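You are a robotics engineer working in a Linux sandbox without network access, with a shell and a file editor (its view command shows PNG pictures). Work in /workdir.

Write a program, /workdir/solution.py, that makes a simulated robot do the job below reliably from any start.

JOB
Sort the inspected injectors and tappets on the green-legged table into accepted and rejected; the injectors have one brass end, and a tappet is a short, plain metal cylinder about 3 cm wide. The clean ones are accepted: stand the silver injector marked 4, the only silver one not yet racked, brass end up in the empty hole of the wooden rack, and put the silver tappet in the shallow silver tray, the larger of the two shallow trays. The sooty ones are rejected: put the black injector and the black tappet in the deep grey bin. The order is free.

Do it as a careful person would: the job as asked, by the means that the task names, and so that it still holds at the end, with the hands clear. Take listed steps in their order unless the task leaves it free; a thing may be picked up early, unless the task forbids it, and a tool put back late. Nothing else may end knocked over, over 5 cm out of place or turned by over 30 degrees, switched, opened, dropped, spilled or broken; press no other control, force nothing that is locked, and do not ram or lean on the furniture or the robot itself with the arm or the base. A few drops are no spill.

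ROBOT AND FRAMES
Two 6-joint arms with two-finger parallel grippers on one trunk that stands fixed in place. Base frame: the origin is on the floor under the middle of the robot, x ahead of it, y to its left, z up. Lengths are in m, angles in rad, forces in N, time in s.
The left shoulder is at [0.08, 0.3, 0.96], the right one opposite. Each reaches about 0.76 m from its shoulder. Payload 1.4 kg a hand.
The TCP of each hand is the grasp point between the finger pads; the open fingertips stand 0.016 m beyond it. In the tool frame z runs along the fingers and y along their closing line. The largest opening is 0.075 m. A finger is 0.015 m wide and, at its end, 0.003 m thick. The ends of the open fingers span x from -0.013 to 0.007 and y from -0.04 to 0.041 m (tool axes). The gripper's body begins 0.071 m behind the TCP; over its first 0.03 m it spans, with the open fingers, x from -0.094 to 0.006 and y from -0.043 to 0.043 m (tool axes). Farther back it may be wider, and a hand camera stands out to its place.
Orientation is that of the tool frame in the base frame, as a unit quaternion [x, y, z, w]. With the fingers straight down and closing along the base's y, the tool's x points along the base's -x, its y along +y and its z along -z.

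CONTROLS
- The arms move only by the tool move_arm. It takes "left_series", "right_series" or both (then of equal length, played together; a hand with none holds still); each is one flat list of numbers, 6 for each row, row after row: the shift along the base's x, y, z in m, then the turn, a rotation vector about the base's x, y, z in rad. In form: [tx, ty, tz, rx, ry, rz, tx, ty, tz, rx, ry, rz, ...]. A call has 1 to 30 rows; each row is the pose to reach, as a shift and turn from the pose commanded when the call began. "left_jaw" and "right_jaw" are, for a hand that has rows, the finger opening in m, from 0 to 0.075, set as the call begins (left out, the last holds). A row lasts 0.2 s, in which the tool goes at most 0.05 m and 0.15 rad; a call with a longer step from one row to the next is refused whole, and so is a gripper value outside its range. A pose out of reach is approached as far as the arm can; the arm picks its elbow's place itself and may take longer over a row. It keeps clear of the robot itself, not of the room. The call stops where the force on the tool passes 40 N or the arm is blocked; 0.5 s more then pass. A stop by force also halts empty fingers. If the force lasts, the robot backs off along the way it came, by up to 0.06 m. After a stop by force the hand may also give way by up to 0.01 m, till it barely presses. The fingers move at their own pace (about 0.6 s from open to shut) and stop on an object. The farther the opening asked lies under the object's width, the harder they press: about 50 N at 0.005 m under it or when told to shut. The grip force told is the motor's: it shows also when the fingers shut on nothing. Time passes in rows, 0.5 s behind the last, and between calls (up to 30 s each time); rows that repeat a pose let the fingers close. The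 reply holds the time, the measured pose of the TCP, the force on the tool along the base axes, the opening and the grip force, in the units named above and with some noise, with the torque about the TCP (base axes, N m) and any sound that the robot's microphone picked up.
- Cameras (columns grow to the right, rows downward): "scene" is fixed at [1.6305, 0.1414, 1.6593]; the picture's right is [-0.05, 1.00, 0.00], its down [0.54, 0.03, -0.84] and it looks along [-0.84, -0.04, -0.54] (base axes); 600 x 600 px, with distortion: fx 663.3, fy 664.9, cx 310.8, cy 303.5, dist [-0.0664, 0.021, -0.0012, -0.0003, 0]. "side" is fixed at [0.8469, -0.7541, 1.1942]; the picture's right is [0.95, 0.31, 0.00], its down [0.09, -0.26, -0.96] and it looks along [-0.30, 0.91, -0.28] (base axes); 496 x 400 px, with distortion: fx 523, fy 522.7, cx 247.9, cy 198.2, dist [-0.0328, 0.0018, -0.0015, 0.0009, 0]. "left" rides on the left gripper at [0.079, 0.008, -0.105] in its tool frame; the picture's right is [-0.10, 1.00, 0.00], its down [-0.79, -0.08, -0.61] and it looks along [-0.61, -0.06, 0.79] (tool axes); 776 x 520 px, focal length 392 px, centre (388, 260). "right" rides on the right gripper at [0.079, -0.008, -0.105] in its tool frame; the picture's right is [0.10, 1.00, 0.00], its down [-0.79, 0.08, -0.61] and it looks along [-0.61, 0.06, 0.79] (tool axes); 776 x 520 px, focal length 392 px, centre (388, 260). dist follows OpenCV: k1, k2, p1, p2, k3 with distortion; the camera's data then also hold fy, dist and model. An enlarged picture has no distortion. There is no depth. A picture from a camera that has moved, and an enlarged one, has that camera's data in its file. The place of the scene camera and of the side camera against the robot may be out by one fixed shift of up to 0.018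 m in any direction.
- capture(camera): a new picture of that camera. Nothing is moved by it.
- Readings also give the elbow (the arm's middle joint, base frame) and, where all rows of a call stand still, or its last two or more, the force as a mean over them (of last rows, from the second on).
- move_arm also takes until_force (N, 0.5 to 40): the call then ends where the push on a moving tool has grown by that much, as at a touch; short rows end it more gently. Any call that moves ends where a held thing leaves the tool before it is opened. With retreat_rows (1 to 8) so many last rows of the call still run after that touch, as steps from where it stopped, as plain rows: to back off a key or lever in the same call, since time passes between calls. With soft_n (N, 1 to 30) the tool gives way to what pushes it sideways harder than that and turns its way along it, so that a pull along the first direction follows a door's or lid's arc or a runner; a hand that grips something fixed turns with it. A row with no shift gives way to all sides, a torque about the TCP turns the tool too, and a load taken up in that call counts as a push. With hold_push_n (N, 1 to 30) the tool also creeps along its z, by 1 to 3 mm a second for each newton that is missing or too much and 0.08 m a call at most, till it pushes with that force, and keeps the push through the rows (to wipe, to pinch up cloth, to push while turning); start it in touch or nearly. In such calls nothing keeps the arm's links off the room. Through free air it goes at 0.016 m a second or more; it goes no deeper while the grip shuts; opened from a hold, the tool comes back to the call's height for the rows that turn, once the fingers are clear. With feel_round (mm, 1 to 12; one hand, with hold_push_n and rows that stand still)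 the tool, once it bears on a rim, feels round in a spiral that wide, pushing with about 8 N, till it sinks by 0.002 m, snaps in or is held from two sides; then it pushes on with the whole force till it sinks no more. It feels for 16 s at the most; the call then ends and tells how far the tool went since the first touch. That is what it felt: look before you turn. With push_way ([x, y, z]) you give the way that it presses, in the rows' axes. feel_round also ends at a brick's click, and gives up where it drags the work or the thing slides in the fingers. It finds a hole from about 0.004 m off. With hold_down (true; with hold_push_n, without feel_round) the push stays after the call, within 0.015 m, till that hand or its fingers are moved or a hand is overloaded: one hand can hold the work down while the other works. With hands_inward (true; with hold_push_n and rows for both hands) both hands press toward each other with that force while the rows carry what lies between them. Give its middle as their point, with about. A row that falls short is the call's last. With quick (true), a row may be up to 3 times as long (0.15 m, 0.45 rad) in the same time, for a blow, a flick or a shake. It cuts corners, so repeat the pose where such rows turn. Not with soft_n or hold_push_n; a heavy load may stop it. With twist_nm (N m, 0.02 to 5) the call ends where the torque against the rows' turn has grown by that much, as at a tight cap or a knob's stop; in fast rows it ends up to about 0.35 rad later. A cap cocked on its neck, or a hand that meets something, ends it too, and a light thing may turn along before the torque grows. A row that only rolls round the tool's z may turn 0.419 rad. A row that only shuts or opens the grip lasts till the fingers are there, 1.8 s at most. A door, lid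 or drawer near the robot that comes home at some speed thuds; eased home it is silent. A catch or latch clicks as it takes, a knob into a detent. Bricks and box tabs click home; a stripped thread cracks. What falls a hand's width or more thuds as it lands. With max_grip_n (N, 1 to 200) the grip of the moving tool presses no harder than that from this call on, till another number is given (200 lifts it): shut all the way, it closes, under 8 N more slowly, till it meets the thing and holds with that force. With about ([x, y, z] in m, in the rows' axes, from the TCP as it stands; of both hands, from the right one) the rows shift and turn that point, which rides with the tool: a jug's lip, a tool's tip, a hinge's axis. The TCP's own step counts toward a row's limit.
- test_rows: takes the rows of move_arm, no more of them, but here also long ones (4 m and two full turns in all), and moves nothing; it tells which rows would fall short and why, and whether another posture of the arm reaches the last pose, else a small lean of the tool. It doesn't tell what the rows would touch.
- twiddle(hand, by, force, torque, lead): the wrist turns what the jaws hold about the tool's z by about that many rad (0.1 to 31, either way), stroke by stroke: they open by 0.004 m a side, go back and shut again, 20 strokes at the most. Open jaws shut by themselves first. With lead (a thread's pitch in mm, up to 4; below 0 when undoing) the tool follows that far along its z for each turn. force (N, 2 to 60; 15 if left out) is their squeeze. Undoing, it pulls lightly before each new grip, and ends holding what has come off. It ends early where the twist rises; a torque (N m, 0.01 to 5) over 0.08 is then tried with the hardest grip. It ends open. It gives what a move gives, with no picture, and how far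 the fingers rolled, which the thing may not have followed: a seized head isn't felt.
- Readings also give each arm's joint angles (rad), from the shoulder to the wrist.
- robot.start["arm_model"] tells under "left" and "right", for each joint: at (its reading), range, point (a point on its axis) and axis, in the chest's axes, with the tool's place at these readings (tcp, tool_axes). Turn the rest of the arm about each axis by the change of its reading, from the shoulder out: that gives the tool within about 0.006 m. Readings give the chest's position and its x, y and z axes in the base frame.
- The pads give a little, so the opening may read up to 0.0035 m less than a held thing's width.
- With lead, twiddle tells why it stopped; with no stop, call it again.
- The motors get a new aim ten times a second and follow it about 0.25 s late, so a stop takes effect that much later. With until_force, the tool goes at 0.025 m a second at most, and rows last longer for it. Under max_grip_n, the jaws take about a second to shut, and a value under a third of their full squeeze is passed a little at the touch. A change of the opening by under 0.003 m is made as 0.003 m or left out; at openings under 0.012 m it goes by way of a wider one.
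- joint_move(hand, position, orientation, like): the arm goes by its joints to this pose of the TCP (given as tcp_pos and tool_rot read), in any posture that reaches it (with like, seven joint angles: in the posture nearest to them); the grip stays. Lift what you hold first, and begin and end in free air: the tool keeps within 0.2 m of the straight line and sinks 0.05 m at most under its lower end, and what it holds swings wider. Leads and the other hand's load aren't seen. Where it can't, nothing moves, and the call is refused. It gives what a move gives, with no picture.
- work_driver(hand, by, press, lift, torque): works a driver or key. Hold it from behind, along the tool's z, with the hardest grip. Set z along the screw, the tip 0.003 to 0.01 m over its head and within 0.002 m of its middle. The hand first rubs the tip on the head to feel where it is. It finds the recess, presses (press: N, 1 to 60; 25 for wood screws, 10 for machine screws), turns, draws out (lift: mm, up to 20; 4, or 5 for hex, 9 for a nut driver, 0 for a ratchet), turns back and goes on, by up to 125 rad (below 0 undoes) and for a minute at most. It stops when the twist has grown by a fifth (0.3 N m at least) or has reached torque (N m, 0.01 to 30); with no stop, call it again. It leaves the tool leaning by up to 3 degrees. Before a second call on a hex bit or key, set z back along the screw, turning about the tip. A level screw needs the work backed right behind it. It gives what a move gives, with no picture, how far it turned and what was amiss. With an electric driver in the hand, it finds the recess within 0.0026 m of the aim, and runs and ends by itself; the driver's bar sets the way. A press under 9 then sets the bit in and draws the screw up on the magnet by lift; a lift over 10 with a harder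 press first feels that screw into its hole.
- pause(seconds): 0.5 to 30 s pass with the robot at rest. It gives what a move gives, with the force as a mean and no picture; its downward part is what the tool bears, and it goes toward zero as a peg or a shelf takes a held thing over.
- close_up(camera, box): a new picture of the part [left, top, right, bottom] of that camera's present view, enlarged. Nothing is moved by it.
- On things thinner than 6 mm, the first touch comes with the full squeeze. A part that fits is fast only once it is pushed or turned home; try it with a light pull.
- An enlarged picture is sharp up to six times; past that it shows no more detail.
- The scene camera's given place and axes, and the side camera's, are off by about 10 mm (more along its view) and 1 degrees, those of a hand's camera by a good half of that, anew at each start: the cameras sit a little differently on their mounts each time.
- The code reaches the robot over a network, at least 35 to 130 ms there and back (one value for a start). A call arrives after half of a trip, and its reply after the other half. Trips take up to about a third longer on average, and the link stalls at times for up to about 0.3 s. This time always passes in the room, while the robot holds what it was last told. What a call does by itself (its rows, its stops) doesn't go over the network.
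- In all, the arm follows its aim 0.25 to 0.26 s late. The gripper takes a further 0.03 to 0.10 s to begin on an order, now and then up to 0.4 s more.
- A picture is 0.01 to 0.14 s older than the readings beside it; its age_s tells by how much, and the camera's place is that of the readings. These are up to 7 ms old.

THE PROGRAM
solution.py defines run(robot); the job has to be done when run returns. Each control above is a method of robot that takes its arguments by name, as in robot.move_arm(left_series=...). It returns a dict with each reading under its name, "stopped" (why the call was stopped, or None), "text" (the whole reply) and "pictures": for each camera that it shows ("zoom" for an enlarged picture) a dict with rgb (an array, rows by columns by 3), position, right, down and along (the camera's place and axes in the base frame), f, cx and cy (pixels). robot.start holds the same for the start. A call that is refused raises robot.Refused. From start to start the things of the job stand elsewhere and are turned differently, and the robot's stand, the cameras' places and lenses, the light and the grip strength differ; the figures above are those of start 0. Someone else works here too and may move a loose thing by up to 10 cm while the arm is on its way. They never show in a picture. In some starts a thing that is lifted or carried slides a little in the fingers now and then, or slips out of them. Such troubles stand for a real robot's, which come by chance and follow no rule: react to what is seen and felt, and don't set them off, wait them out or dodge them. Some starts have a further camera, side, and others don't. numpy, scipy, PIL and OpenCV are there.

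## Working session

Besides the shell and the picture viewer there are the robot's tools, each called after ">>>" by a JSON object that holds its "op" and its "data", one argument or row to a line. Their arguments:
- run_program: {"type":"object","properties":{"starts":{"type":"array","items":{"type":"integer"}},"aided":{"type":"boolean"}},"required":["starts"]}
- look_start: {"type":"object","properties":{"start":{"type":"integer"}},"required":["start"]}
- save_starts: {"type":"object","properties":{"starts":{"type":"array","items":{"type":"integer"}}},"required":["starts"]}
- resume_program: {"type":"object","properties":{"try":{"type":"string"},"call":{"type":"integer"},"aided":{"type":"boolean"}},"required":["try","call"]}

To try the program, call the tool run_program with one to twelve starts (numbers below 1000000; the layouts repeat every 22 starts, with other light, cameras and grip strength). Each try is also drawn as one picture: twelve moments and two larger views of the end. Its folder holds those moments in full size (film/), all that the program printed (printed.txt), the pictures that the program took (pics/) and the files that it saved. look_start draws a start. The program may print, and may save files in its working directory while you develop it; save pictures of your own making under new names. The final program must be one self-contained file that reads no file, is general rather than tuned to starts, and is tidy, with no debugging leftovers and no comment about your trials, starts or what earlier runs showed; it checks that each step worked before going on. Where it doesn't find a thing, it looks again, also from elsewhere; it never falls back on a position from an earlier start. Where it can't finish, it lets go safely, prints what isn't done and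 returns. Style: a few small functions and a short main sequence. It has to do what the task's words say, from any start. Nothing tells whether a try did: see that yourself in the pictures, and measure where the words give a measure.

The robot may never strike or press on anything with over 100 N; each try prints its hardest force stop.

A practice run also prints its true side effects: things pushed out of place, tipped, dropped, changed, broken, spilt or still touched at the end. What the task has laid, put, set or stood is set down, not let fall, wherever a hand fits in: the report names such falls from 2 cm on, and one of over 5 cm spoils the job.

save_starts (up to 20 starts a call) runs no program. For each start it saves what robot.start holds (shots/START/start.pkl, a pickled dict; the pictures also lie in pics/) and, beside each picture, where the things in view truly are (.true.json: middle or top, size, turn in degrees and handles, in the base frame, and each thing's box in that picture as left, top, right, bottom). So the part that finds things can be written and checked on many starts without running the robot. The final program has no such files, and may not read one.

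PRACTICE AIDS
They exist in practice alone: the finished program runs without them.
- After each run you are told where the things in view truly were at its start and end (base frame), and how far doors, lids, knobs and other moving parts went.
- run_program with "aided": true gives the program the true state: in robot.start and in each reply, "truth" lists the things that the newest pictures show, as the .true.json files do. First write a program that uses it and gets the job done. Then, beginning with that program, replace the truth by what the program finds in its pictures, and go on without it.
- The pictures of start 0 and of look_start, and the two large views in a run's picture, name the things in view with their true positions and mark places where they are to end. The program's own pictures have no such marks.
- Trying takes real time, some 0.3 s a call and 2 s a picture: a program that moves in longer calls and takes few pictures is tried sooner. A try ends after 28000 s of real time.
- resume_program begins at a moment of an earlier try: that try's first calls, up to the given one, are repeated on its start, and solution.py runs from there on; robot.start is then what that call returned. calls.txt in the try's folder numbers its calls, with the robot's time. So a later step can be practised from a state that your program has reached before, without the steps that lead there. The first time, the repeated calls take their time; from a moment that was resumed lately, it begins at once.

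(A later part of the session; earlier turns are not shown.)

```bash
cd /workdir; mkdir -p dev out; cat > dev/tab.py <<'E'
import json,glob,pickle
for s in range(40):
    th={}
    L=[]
    for c in ['scene','side','left','right']:
        try: t=json.load(open(f'shots/{s}/pics/000_{c}.true.json'))['things']
        except: continue
        for x in t:
            k=(x['name'],tuple(x.get('centre',x.get('top'))))
            th.setdefault(k,(x,[]))[1].append(c[:2])
    d=pickle.load(open(f'shots/{s}/start.pkl','rb'))
    p=d['pictures']
    print('==',s,list(p), 'scene',p['scene']['position'],p['scene']['f'],p['scene']['rgb'].shape, 'side',p['side']['position'] if 'side' in p else None, d['left_tcp_pos'],d['chest position'],p['left']['rgb'].shape,p['left']['f'])
    if s<23:
      for k in sorted(th):
        x,c=th[k]
        print('   ',k,x['size'],x['yaw'],x.get('tilt'),x.get('foot_top_z'),c)
E
python3 dev/tab.py > out/tab.txt; grep == out/tab.txt; head -100 out/tab.txt
```

```text
== 0 ['scene', 'right', 'left', 'side'] scene [1.6305 0.1414 1.6593] 663.3 (600, 600, 3) side [ 0.8469 -0.7541  1.1942] [0.3927, 0.3008, 0.8906] [-0.0002, -0.0001, 0.9599] (520, 776, 3) 391.7
== 1 ['scene', 'right', 'left', 'side'] scene [1.0929 0.2619 1.6542] 589.7 (600, 600, 3) side [ 1.3567 -0.2179  1.2729] [0.3972, 0.2989, 0.8857] [0.0, 0.0001, 0.9601] (520, 776, 3) 391.7
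== 2 ['scene', 'right', 'left', 'side'] scene [1.0548 0.498  1.6761] 530.5 (600, 600, 3) side [1.4184 0.2405 1.3006] [0.3987, 0.3022, 0.8856] [-0.0001, -0.0, 0.96] (520, 776, 3) 391.7
== 3 ['scene', 'right', 'left', 'side'] scene [0.7007 0.5107 1.7625] 499.9 (600, 600, 3) side [1.0793 0.6691 1.3218] [0.3966, 0.3013, 0.8848] [-0.0001, -0.0, 0.9601] (520, 776, 3) 391.7
== 4 ['scene', 'right', 'left', 'side'] scene [0.1889 0.9197 1.8442] 762.0 (600, 600, 3) side [ 1.3703 -0.2359  1.2496] [0.3987, 0.3016, 0.8861] [-0.0002, -0.0, 0.9601] (520, 776, 3) 391.7
== 5 ['scene', 'right', 'left', 'side'] scene [1.1708 0.46   1.5853] 542.7 (600, 600, 3) side [ 1.3936 -0.3255  1.2322] [0.3979, 0.2981, 0.8981] [-0.0, 0.0, 0.96] (520, 776, 3) 391.7
== 6 ['scene', 'right', 'left', 'side'] scene [ 0.2459 -0.3565  1.753 ] 550.8 (600, 600, 3) side [ 1.4375 -0.1384  1.1946] [0.3985, 0.297, 0.8853] [-0.0, 0.0, 0.96] (520, 776, 3) 391.7
== 7 ['scene', 'right', 'left', 'side'] scene [1.1892 0.4982 1.4482] 622.5 (600, 600, 3) side [ 0.5507 -0.8115  1.1534] [0.3972, 0.2988, 0.8842] [0.0001, 0.0001, 0.9598] (520, 776, 3) 391.7
== 8 ['scene', 'right', 'left', 'side'] scene [ 1.2854 -0.1647  1.4959] 481.2 (600, 600, 3) side [1.3836 0.8408 1.4245] [0.3968, 0.2998, 0.8836] [-0.0001, 0.0002, 0.9597] (520, 776, 3) 391.7
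== 9 ['scene', 'right', 'left', 'side'] scene [ 1.1621 -0.0788  1.664 ] 508.8 (600, 600, 3) side [1.2058 0.521  1.3457] [0.3973, 0.2997, 0.8854] [0.0, 0.0, 0.9601] (520, 776, 3) 391.7
== 10 ['scene', 'right', 'left', 'side'] scene [1.2004 0.3972 1.5095] 610.3 (600, 600, 3) side [ 0.834  -0.8253  1.2555] [0.3976, 0.2989, 0.8848] [0.0, 0.0001, 0.9601] (520, 776, 3) 391.7
== 11 ['scene', 'right', 'left', 'side'] scene [1.0496 0.3119 1.7797] 597.4 (600, 600, 3) side [1.0636 0.7599 1.4023] [0.3972, 0.2993, 0.8853] [0.0002, -0.0, 0.96] (520, 776, 3) 391.7
== 12 ['scene', 'right', 'left', 'side'] scene [ 1.1131 -0.1327  1.7299] 492.0 (600, 600, 3) side [0.5741 0.8428 1.3569] [0.3991, 0.3034, 0.8843] [-0.0002, -0.0001, 0.9599] (520, 776, 3) 391.7
== 13 ['scene', 'right', 'left', 'side'] scene [0.9222 0.6947 1.5061] 539.6 (600, 600, 3) side [1.6633 0.4701 1.3799] [0.3968, 0.2978, 0.8847] [-0.0, 0.0, 0.9601] (520, 776, 3) 391.7
== 14 ['scene', 'right', 'left', 'side'] scene [ 1.0009 -0.2225  1.7442] 543.3 (600, 600, 3) side [ 0.8027 -0.8005  1.1964] [0.3987, 0.3015, 0.8852] [-0.0, 0.0001, 0.9602] (520, 776, 3) 391.7
== 15 ['scene', 'right', 'left', 'side'] scene [0.6054 0.6378 1.6723] 504.5 (600, 600, 3) side [0.9575 0.7881 1.2171] [0.3978, 0.2996, 0.8849] [-0.0002, 0.0, 0.96] (520, 776, 3) 391.7
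== 16 ['scene', 'right', 'left', 'side'] scene [0.5713 0.8157 1.5987] 537.1 (600, 600, 3) side [1.3288 0.3949 1.3912] [0.3971, 0.2986, 0.8859] [0.0003, 0.0001, 0.9599] (520, 776, 3) 391.7
== 17 ['scene', 'right', 'left', 'side'] scene [ 1.1598 -0.396   1.5714] 474.5 (600, 600, 3) side [1.1697 0.6505 1.3128] [0.3973, 0.2965, 0.8849] [-0.0, -0.0001, 0.96] (520, 776, 3) 391.7
== 18 ['scene', 'right', 'left', 'side'] scene [0.189  0.559  1.5925] 571.0 (600, 600, 3) side [ 0.8133 -0.8748  1.2547] [0.3986, 0.2988, 0.8857] [-0.0001, 0.0, 0.9601] (520, 776, 3) 391.7
== 19 ['scene', 'right', 'left', 'side'] scene [0.369  0.5489 1.6681] 572.5 (600, 600, 3) side [2.11   0.0129 1.621 ] [0.3975, 0.2993, 0.8854] [0.0001, 0.0001, 0.9599] (520, 776, 3) 391.7
== 20 ['scene', 'right', 'left', 'side'] scene [1.0335 1.0277 1.6644] 762.0 (600, 600, 3) side [ 0.9429 -0.7424  1.2486] [0.3975, 0.2978, 0.885] [-0.0001, -0.0001, 0.96] (520, 776, 3) 391.7
== 21 ['scene', 'right', 'left', 'side'] scene [ 1.2508 -0.1778  1.5681] 480.3 (600, 600, 3) side [ 0.8006 -0.8539  1.3102] [0.3963, 0.303, 0.8849] [0.0002, 0.0002, 0.9601] (520, 776, 3) 391.7
== 22 ['scene', 'right', 'left', 'side'] scene [0.5729 0.7538 1.6533] 537.3 (600, 600, 3) side [ 0.9139 -0.7315  1.1664] [0.3941, 0.3027, 0.8918] [-0.0002, 0.0001, 0.96] (520, 776, 3) 391.7
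== 23 ['scene', 'right', 'left', 'side'] scene [1.2153 0.3709 1.4407] 637.6 (600, 600, 3) side [ 1.3447 -0.2763  1.2553] [0.3973, 0.303, 0.886] [-0.0001, -0.0, 0.9602] (520, 776, 3) 391.7
== 24 ['scene', 'right', 'left', 'side'] scene [1.1117 0.6042 1.5335] 559.4 (600, 600, 3) side [ 0.9062 -1.1445  1.2364] [0.3983, 0.3035, 0.885] [0.0, -0.0002, 0.9598] (520, 776, 3) 391.7
== 25 ['scene', 'right', 'left', 'side'] scene [ 0.9092 -0.3589  1.7588] 491.2 (600, 600, 3) side [ 1.3669 -0.2596  1.2371] [0.3965, 0.3026, 0.8854] [-0.0, 0.0001, 0.9599] (520, 776, 3) 391.7
== 26 ['scene', 'right', 'left', 'side'] scene [0.5815 0.7135 1.6203] 552.3 (600, 600, 3) side [ 0.6774 -0.7923  1.3799] [0.3979, 0.3029, 0.8855] [0.0002, 0.0001, 0.96] (520, 776, 3) 391.7
== 27 ['scene', 'right', 'left', 'side'] scene [ 0.9553 -0.3473  1.7961] 500.1 (600, 600, 3) side [1.4375 0.2295 1.2407] [0.3975, 0.2993, 0.8953] [-0.0, -0.0, 0.9599] (520, 776, 3) 391.7
== 28 ['scene', 'right', 'left', 'side'] scene [0.4009 1.0837 1.8757] 762.0 (600, 600, 3) side [1.7624 0.1316 1.4853] [0.3978, 0.3002, 0.8847] [0.0002, -0.0, 0.96] (520, 776, 3) 391.7
== 29 ['scene', 'right', 'left', 'side'] scene [1.4542 0.4991 1.7379] 762.0 (600, 600, 3) side [ 0.9335 -0.7108  1.1834] [0.3975, 0.3025, 0.8852] [-0.0001, -0.0001, 0.9601] (520, 776, 3) 391.7
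== 30 ['scene', 'right', 'left', 'side'] scene [0.5428 0.7432 1.571 ] 592.6 (600, 600, 3) side [1.3599 0.0065 1.387 ] [0.3971, 0.301, 0.884] [0.0001, 0.0, 0.9599] (520, 776, 3) 391.7
== 31 ['scene', 'right', 'left', 'side'] scene [1.0452 0.0575 1.7676] 566.5 (600, 600, 3) side [0.935  0.7813 1.2828] [0.3977, 0.3011, 0.8859] [-0.0, 0.0, 0.9599] (520, 776, 3) 391.7
== 32 ['scene', 'right', 'left', 'side'] scene [ 1.2461 -0.2293  1.5489] 481.0 (600, 600, 3) side [1.3517 0.3297 1.2672] [0.398, 0.303, 0.8855] [-0.0, -0.0001, 0.96] (520, 776, 3) 391.7
== 33 ['scene', 'right', 'left', 'side'] scene [ 1.5161 -0.3754  1.7282] 637.4 (600, 600, 3) side [1.3051 0.5462 1.2875] [0.3973, 0.3006, 0.8867] [0.0002, 0.0, 0.96] (520, 776, 3) 391.7
== 34 ['scene', 'right', 'left', 'side'] scene [0.9352 0.5739 1.6136] 521.7 (600, 600, 3) side [ 0.6625 -0.8343  1.3871] [0.3996, 0.3027, 0.8852] [0.0001, -0.0, 0.96] (520, 776, 3) 391.7
== 35 ['scene', 'right', 'left', 'side'] scene [0.599  0.6768 1.6586] 497.2 (600, 600, 3) side [1.1395 0.6714 1.2379] [0.3974, 0.3016, 0.8851] [-0.0001, 0.0002, 0.9601] (520, 776, 3) 391.7
== 36 ['scene', 'right', 'left', 'side'] scene [0.3935 0.7403 1.5252] 616.8 (600, 600, 3) side [ 1.3624 -0.1861  1.2958] [0.3991, 0.2993, 0.8855] [0.0, 0.0001, 0.9601] (520, 776, 3) 391.7
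== 37 ['scene', 'right', 'left', 'side'] scene [ 1.1433 -0.1645  1.6641] 481.6 (600, 600, 3) side [ 0.6976 -0.829   1.2689] [0.3974, 0.3002, 0.8856] [0.0001, -0.0001, 0.9601] (520, 776, 3) 391.7
== 38 ['scene', 'right', 'left', 'side'] scene [1.1646 0.1441 1.7114] 494.9 (600, 600, 3) side [2.0803 0.2104 1.6715] [0.3974, 0.2974, 0.8851] [-0.0001, 0.0001, 0.96] (520, 776, 3) 391.7
== 39 ['scene', 'right', 'left', 'side'] scene [ 1.0997 -0.2672  1.7061] 473.6 (600, 600, 3) side [1.2285 0.5922 1.2968] [0.3976, 0.3027, 0.8854] [0.0002, 0.0001, 0.9601] (520, 776, 3) 391.7
== 0 ['scene', 'right', 'left', 'side'] scene [1.6305 0.1414 1.6593] 663.3 (600, 600, 3) side [ 0.8469 -0.7541  1.1942] [0.3927, 0.3008, 0.8906] [-0.0002, -0.0001, 0.9599] (520, 776, 3) 391.7
    ('bucket tappet', (0.616, 0.189, 0.862)) [0.031, 0.031, 0.025] -135.0 0 [0.85, 0.875] ['sc', 'si', 'le', 'ri']
    ('diesel injector', (0.53, -0.097, 0.902)) [0.031, 0.027, 0.105] -2.0 0 [0.85, 0.955] ['sc', 'si', 'le', 'ri']
    ('diesel injector', (0.69, 0.031, 0.908)) [0.031, 0.027, 0.105] -180.0 0 [0.856, 0.961] ['sc', 'si', 'le', 'ri']
    ('diesel injector', (0.69, 0.079, 0.908)) [0.031, 0.027, 0.105] -180.0 0 [0.856, 0.961] ['sc', 'si', 'le', 'ri']
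    ('diesel injector', (0.69, 0.127, 0.908)) [0.031, 0.027, 0.105] 180.0 0 [0.856, 0.961] ['sc', 'si', 'le', 'ri']
    ('injector rack', (0.69, 0.055, 0.875)) [0.2, 0.06, 0.05] -90.0 0 [0.85, 0.9] ['sc', 'si', 'le', 'ri']
    ('injector rack fourth hole', (0.69, -0.017, 0.855)) [0.025, 0.025] -90.0 None None ['sc', 'si', 'le', 'ri']
    ('parts bin', (0.715, -0.15, 0.885)) [0.16, 0.2, 0.07] -180.0 0 [0.85, 0.92] ['sc', 'si', 'le', 'ri']
    ('sooty injector', (0.527, -0.181, 0.864)) [0.106, 0.031, 0.028] 61.0 0 [0.85, 0.878] ['sc', 'si', 'le', 'ri']
    ('sooty tappet', (0.633, -0.292, 0.862)) [0.031, 0.031, 0.025] -170.0 0 [0.85, 0.875] ['sc', 'si', 'le', 'ri']
    ('tappet tray', (0.654, 0.36, 0.861)) [0.22, 0.15, 0.022] -141.0 0 [0.85, 0.872] ['sc', 'si', 'le', 'ri']
== 1 ['scene', 'right', 'left', 'side'] scene [1.0929 0.2619 1.6542] 589.7 (600, 600, 3) side [ 1.3567 -0.2179  1.2729] [0.3972, 0.2989, 0.8857] [0.0, 0.0001, 0.9601] (520, 776, 3) 391.7
    ('bucket tappet', (0.557, 0.199, 0.862)) [0.031, 0.031, 0.025] -14.0 0 [0.85, 0.875] ['sc', 'si', 'le', 'ri']
    ('diesel injector', (0.603, -0.101, 0.902)) [0.031, 0.027, 0.105] -109.0 0 [0.85, 0.955] ['sc', 'si', 'le', 'ri']
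    ('diesel injector', (0.69, -0.019, 0.908)) [0.031, 0.027, 0.105] -180.0 0 [0.856, 0.961] ['sc', 'si', 'le', 'ri']
    ('diesel injector', (0.69, 0.029, 0.908)) [0.031, 0.027, 0.105] -180.0 0 [0.856, 0.961] ['sc', 'si', 'le', 'ri']
    ('diesel injector', (0.69, 0.077, 0.908)) [0.031, 0.027, 0.105] 180.0 0 [0.856, 0.961] ['sc', 'si', 'le', 'ri']
    ('injector rack', (0.69, 0.005, 0.875)) [0.2, 0.06, 0.05] -90.0 0 [0.85, 0.9] ['sc', 'si', 'le', 'ri']
    ('injector rack fourth hole', (0.69, -0.067, 0.855)) [0.025, 0.025] -90.0 None None ['sc', 'si', 'le', 'ri']
    ('parts bin', (0.715, -0.2, 0.885)) [0.16, 0.2, 0.07] -180.0 0 [0.85, 0.92] ['sc', 'si', 'le', 'ri']
    ('sooty injector', (0.538, -0.171, 0.864)) [0.106, 0.031, 0.028] 153.0 0 [0.85, 0.878] ['sc', 'si', 'le', 'ri']
    ('sooty tappet', (0.544, -0.34, 0.862)) [0.031, 0.031, 0.025] -18.0 0 [0.85, 0.875] ['sc', 'si', 'le', 'ri']
    ('tappet tray', (0.72, 0.23, 0.861)) [0.22, 0.15, 0.022] -90.0 0 [0.85, 0.872] ['sc', 'si', 'le', 'ri']
== 2 ['scene', 'right', 'left', 'side'] scene [1.0548 0.498  1.6761] 530.5 (600, 600, 3) side [1.4184 0.2405 1.3006] [0.3987, 0.3022, 0.8856] [-0.0001, -0.0, 0.96] (520, 776, 3) 391.7
    ('bucket tappet', (0.583, 0.128, 0.862)) [0.031, 0.031, 0.025] -11.0 0 [0.85, 0.875] ['sc', 'si', 'le', 'ri']
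    ('diesel injector', (0.59, -0.035, 0.902)) [0.031, 0.027, 0.105] -163.0 0 [0.85, 0.955] ['sc', 'si', 'le', 'ri']
    ('diesel injector', (0.69, 0.031, 0.908)) [0.031, 0.027, 0.105] -180.0 0 [0.856, 0.961] ['sc', 'si', 'le', 'ri']
    ('diesel injector', (0.69, 0.079, 0.908)) [0.031, 0.027, 0.105] -180.0 0 [0.856, 0.961] ['sc', 'si', 'le', 'ri']
    ('diesel injector', (0.69, 0.127, 0.908)) [0.031, 0.027, 0.105] 180.0 0 [0.856, 0.961] ['sc', 'si', 'le', 'ri']
    ('injector rack', (0.69, 0.055, 0.875)) [0.2, 0.06, 0.05] -90.0 0 [0.85, 0.9] ['sc', 'si', 'le', 'ri']
    ('injector rack fourth hole', (0.69, -0.017, 0.855)) [0.025, 0.025] -90.0 None None ['sc', 'si', 'le', 'ri']
    ('parts bin', (0.715, -0.15, 0.885)) [0.16, 0.2, 0.07] -180.0 0 [0.85, 0.92] ['sc', 'si', 'le', 'ri']
    ('sooty injector', (0.544, -0.268, 0.864)) [0.106, 0.031, 0.028] 8.0 0 [0.85, 0.878] ['sc', 'si', 'le', 'ri']
    ('sooty tappet', (0.597, -0.339, 0.862)) [0.031, 0.031, 0.025] 86.0 0 [0.85, 0.875] ['sc', 'si', 'le', 'ri']
    ('tappet tray', (0.66, 0.367, 0.861)) [0.22, 0.15, 0.022] -151.0 0 [0.85, 0.872] ['sc', 'si', 'le', 'ri']
== 3 ['scene', 'right', 'left', 'side'] scene [0.7007 0.5107 1.7625] 499.9 (600, 600, 3) side [1.0793 0.6691 1.3218] [0.3966, 0.3013, 0.8848] [-0.0001, -0.0, 0.9601] (520, 776, 3) 391.7
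    ('bucket tappet', (0.573, 0.27, 0.862)) [0.031, 0.031, 0.025] -140.0 0 [0.85, 0.875] ['sc', 'si', 'le', 'ri']
    ('diesel injector', (0.529, -0.038, 0.902)) [0.031, 0.027, 0.105] -41.0 0 [0.85, 0.955] ['sc', 'si', 'le', 'ri']
    ('diesel injector', (0.69, 0.031, 0.908)) [0.031, 0.027, 0.105] -180.0 0 [0.856, 0.961] ['sc', 'si', 'le', 'ri']
    ('diesel injector', (0.69, 0.079, 0.908)) [0.031, 0.027, 0.105] -180.0 0 [0.856, 0.961] ['sc', 'si', 'le', 'ri']
    ('diesel injector', (0.69, 0.127, 0.908)) [0.031, 0.027, 0.105] 180.0 0 [0.856, 0.961] ['sc', 'si', 'le', 'ri']
    ('injector rack', (0.69, 0.055, 0.875)) [0.2, 0.06, 0.05] -90.0 0 [0.85, 0.9] ['sc', 'si', 'le', 'ri']
    ('injector rack fourth hole', (0.69, -0.017, 0.855)) [0.025, 0.025] -90.0 None None ['sc', 'si', 'le', 'ri']
    ('parts bin', (0.689, -0.19, 0.885)) [0.16, 0.2, 0.07] 172.0 0 [0.85, 0.92] ['sc', 'si', 'le', 'ri']
    ('sooty injector', (0.531, -0.142, 0.864)) [0.106, 0.031, 0.028] -126.0 0 [0.85, 0.878] ['sc', 'si', 'le', 'ri']
    ('sooty tappet', (0.522, -0.342, 0.862)) [0.031, 0.031, 0.025] -114.0 0 [0.85, 0.875] ['sc', 'si', 'le', 'ri']
    ('tappet tray', (0.72, 0.28, 0.861)) [0.22, 0.15, 0.022] -90.0 0 [0.85, 0.872] ['sc', 'si', 'le', 'ri']
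== 4 ['scene', 'right', 'left', 'side'] scene [0.1889 0.9197 1.8442] 762.0 (600, 600, 3) side [ 1.3703 -0.2359  1.2496] [0.3987, 0.3016, 0.8861] [-0.0002, -0.0, 0.9601] (520, 776, 3) 391.7
    ('bucket tappet', (0.647, 0.204, 0.862)) [0.031, 0.031, 0.025] -99.0 0 [0.85, 0.875] ['sc', 'si', 'le', 'ri']
    ('diesel injector', (0.594, -0.093, 0.902)) [0.031, 0.027, 0.105] -2.0 0 [0.85, 0.955] ['sc', 'si', 'le', 'ri']
    ('diesel injector', (0.69, 0.031, 0.908)) [0.031, 0.027, 0.105] -180.0 0 [0.856, 0.961] ['sc', 'si', 'le', 'ri']
    ('diesel injector', (0.69, 0.079, 0.908)) [0.031, 0.027, 0.105] -180.0 0 [0.856, 0.961] ['sc', 'si', 'le', 'ri']
    ('diesel injector', (0.69, 0.127, 0.908)) [0.031, 0.027, 0.105] 180.0 0 [0.856, 0.961] ['sc', 'si', 'le', 'ri']
    ('injector rack', (0.69, 0.055, 0.875)) [0.2, 0.06, 0.05] -90.0 0 [0.85, 0.9] ['sc', 'si', 'le', 'ri']
    ('injector rack fourth hole', (0.69, -0.017, 0.855)) [0.025, 0.025] -90.0 None None ['sc', 'si', 'le', 'ri']
    ('parts bin', (0.715, -0.15, 0.885)) [0.16, 0.2, 0.07] -180.0 0 [0.85, 0.92] ['sc', 'si', 'le', 'ri']
    ('sooty injector', (0.521, -0.113, 0.864)) [0.106, 0.031, 0.028] 78.0 0 [0.85, 0.878] ['sc', 'si', 'le', 'ri']
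    ('sooty tappet', (0.596, -0.337, 0.862)) [0.031, 0.031, 0.025] -5.0 0 [0.85, 0.875] ['sc', 'si', 'le', 'ri']
    ('tappet tray', (0.672, 0.324, 0.861)) [0.22, 0.15, 0.022] 8.0 0 [0.85, 0.872] ['sc', 'si', 'le', 'ri']
== 5 ['scene', 'right', 'left', 'side'] scene [1.1708 0.46   1.5853] 542.7 (600, 600, 3) side [ 1.3936 -0.3255  1.2322] [0.3979, 0.2981, 0.8981] [-0.0, 0.0, 0.96] (520, 776, 3) 391.7
    ('bucket tappet', (0.58, 0.115, 0.862)) [0.031, 0.031, 0.025] 15.0 0 [0.85, 0.875] ['sc', 'si', 'le', 'ri']
    ('diesel injector', (0.562, -0.137, 0.902)) [0.031, 0.027, 0.105] 62.0 0 [0.85, 0.955] ['sc', 'si', 'le', 'ri']
    ('diesel injector', (0.69, -0.019, 0.908)) [0.031, 0.027, 0.105] -180.0 0 [0.856, 0.961] ['sc', 'si', 'le', 'ri']
    ('diesel injector', (0.69, 0.029, 0.908)) [0.031, 0.027, 0.105] -180.0 0 [0.856, 0.961] ['sc', 'si', 'le', 'ri']
    ('diesel injector', (0.69, 0.077, 0.908)) [0.031, 0.027, 0.105] 180.0 0 [0.856, 0.961] ['sc', 'si', 'le', 'ri']
    ('injector rack', (0.69, 0.005, 0.875)) [0.2, 0.06, 0.05] -90.0 0 [0.85, 0.9] ['sc', 'si', 'le', 'ri']
    ('injector rack fourth hole', (0.69, -0.067, 0.855)) [0.025, 0.025] -90.0 None None ['sc', 'si', 'le', 'ri']
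    ('parts bin', (0.715, -0.2, 0.885)) [0.16, 0.2, 0.07] -180.0 0 [0.85, 0.92] ['sc', 'si', 'le', 'ri']
    ('sooty injector', (0.524, -0.211, 0.864)) [0.106, 0.031, 0.028] 174.0 0 [0.85, 0.878] ['sc', 'si', 'le', 'ri']
    ('sooty tappet', (0.627, -0.394, 0.862)) [0.031, 0.031, 0.025] -108.0 0 [0.85, 0.875] ['sc', 'si', 'le', 'ri']
    ('tappet tray', (0.681, 0.332, 0.861)) [0.22, 0.15, 0.022] -65.0 0 [0.85, 0.872] ['sc', 'si', 'le', 'ri']
== 6 ['scene', 'right', 'left', 'side'] scene [ 0.2459 -0.3565  1.753 ] 550.8 (600, 600, 3) side [ 1.4375 -0.1384  1.1946] [0.3985, 0.297, 0.8853] [-0.0, 0.0, 0.96] (520, 776, 3) 391.7
    ('bucket tappet', (0.626, 0.221, 0.862)) [0.031, 0.031, 0.025] 90.0 0 [0.85, 0.875] ['sc', 'si', 'le', 'ri']
    ('diesel injector', (0.599, 0.009, 0.902)) [0.031, 0.027, 0.105] 46.0 0 [0.85, 0.955] ['sc', 'si', 'le', 'ri']
    ('diesel injector', (0.69, 0.081, 0.908)) [0.031, 0.027, 0.105] -180.0 0 [0.856, 0.961] ['sc', 'si', 'le', 'ri']
    ('diesel injector', (0.69, 0.129, 0.908)) [0.031, 0.027, 0.105] -180.0 0 [0.856, 0.961] ['sc', 'si', 'le', 'ri']
    ('diesel injector', (0.69, 0.177, 0.908)) [0.031, 0.027, 0.105] 180.0 0 [0.856, 0.961] ['sc', 'si', 'le', 'ri']
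    ('injector rack', (0.69, 0.105, 0.875)) [0.2, 0.06, 0.05] -90.0 0 [0.85, 0.9] ['sc', 'si', 'le', 'ri']
    ('injector rack fourth hole', (0.69, 0.033, 0.855)) [0.025, 0.025] -90.0 None None ['sc', 'si', 'le', 'ri']
    ('m-ten bolt', (0.83, 0.175, 0.868)) [0.018, 0.016, 0.036] -90.0 0 [0.85, 0.886] ['sc', 'si', 'le', 'ri']
    ('m-ten bolt', (0.83, 0.22, 0.868)) [0.018, 0.016, 0.036] -90.0 0 [0.85, 0.886] ['sc', 'si', 'le', 'ri']
    ('parts bin', (0.715, -0.1, 0.885)) [0.16, 0.2, 0.07] -180.0 0 [0.85, 0.92] ['sc', 'si', 'le', 'ri']
    ('sooty injector', (0.576, -0.233, 0.864)) [0.106, 0.031, 0.028] -5.0 0 [0.85, 0.878] ['sc', 'si', 'le', 'ri']
    ('sooty tappet', (0.661, -0.277, 0.862)) [0.031, 0.031, 0.025] 90.0 0 [0.85, 0.875] ['sc', 'si', 'le', 'ri']
    ('tappet tray', (0.706, 0.451, 0.861)) [0.22, 0.15, 0.022] 84.0 0 [0.85, 0.872] ['sc', 'si', 'le', 'ri']
== 7 ['scene', 'right', 'left', 'side'] scene [1.1892 0.4982 1.4482] 622.5 (600, 600, 3) side [ 0.5507 -0.8115  1.1534] [0.3972, 0.2988, 0.8842] [0.0001, 0.0001, 0.9598] (520, 776, 3) 391.7
    ('bucket tappet', (0.508, 0.268, 0.862)) [0.031, 0.031, 0.025] 15.0 0 [0.85, 0.875] ['sc', 'si', 'le', 'ri']
    ('diesel injector', (0.504, -0.067, 0.902)) [0.031, 0.027, 0.105] 67.0 0 [0.85, 0.955] ['sc', 'si', 'le', 'ri']
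    ('diesel injector', (0.69, 0.031, 0.908)) [0.031, 0.027, 0.105] -180.0 0 [0.856, 0.961] ['sc', 'si', 'le', 'ri']
    ('diesel injector', (0.69, 0.079, 0.908)) [0.031, 0.027, 0.105] -180.0 0 [0.856, 0.961] ['sc', 'si', 'le', 'ri']
    ('diesel injector', (0.69, 0.127, 0.908)) [0.031, 0.027, 0.105] 180.0 0 [0.856, 0.961] ['sc', 'si', 'le', 'ri']
    ('injector rack', (0.69, 0.055, 0.875)) [0.2, 0.06, 0.05] -90.0 0 [0.85, 0.9] ['sc', 'si', 'le', 'ri']
    ('injector rack fourth hole', (0.69, -0.017, 0.855)) [0.025, 0.025] -90.0 None None ['sc', 'si', 'le', 'ri']
    ('parts bin', (0.715, -0.15, 0.885)) [0.16, 0.2, 0.07] -180.0 0 [0.85, 0.92] ['sc', 'si', 'le', 'ri']
    ('sooty injector', (0.518, -0.17, 0.864)) [0.106, 0.031, 0.028] -52.0 0 [0.85, 0.878] ['sc', 'si', 'le', 'ri']
    ('sooty tappet', (0.576, -0.263, 0.862)) [0.031, 0.031, 0.025] -158.0 0 [0.85, 0.875] ['sc', 'si', 'le', 'ri']
    ('tappet tray', (0.693, 0.324, 0.861)) [0.22, 0.15, 0.022] -97.0 0 [0.85, 0.872] ['sc', 'si', 'le', 'ri']
== 8 ['scene', 'right', 'left', 'side'] scene [ 1.2854 -0.1647  1.4959] 481.2 (600, 600, 3) side [1.3836 0.8408 1.4245] [0.3968, 0.2998, 0.8836] [-0.0001, 0.0002, 0.9597] (520, 776, 3) 391.7
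    ('bucket tappet', (0.555, 0.28, 0.862)) [0.031, 0.031, 0.025] -32.0 0 [0.85, 0.875] ['sc', 'si', 'le', 'ri']
```

```bash
cd /workdir; cat > dev/mont.py <<'E'
import sys,cv2,numpy as np
def mont(ims,cols,w=None):
    if w: ims=[cv2.resize(i,(w,int(i.shape[0]*w/i.shape[1])),interpolation=cv2.INTER_AREA if w<i.shape[1] else cv2.INTER_CUBIC) for i in ims]
    H=max(i.shape[0] for i in ims);W=max(i.shape[1] for i in ims)
    rows=(len(ims)+cols-1)//cols
    o=np.zeros((H*rows,W*cols,3),np.uint8)
    for k,i in enumerate(ims):
        o[k//cols*H:k//cols*H+i.shape[0],k%cols*W:k%cols*W+i.shape[1]]=i
    return o
if __name__=='__main__':
    out,cols,w=sys.argv[1],int(sys.argv[2]),int(sys.argv[3])
    ims=[]
    for f in sys.argv[4:]:
        i=cv2.imread(f); cv2.putText(i,f[-32:],(5,18),0,0.55,(0,255,255),2); ims.append(i)
    cv2.imwrite(out,mont(ims,cols,w))
E
python3 dev/mont.py out/m0.png 3 600 shots/{0,1,2,3,4,5}/pics/000_scene.png; python3 dev/mont.py out/m1.png 4 500 shots/{6..21}/pics/000_scene.png
```

```text
(no output)
```

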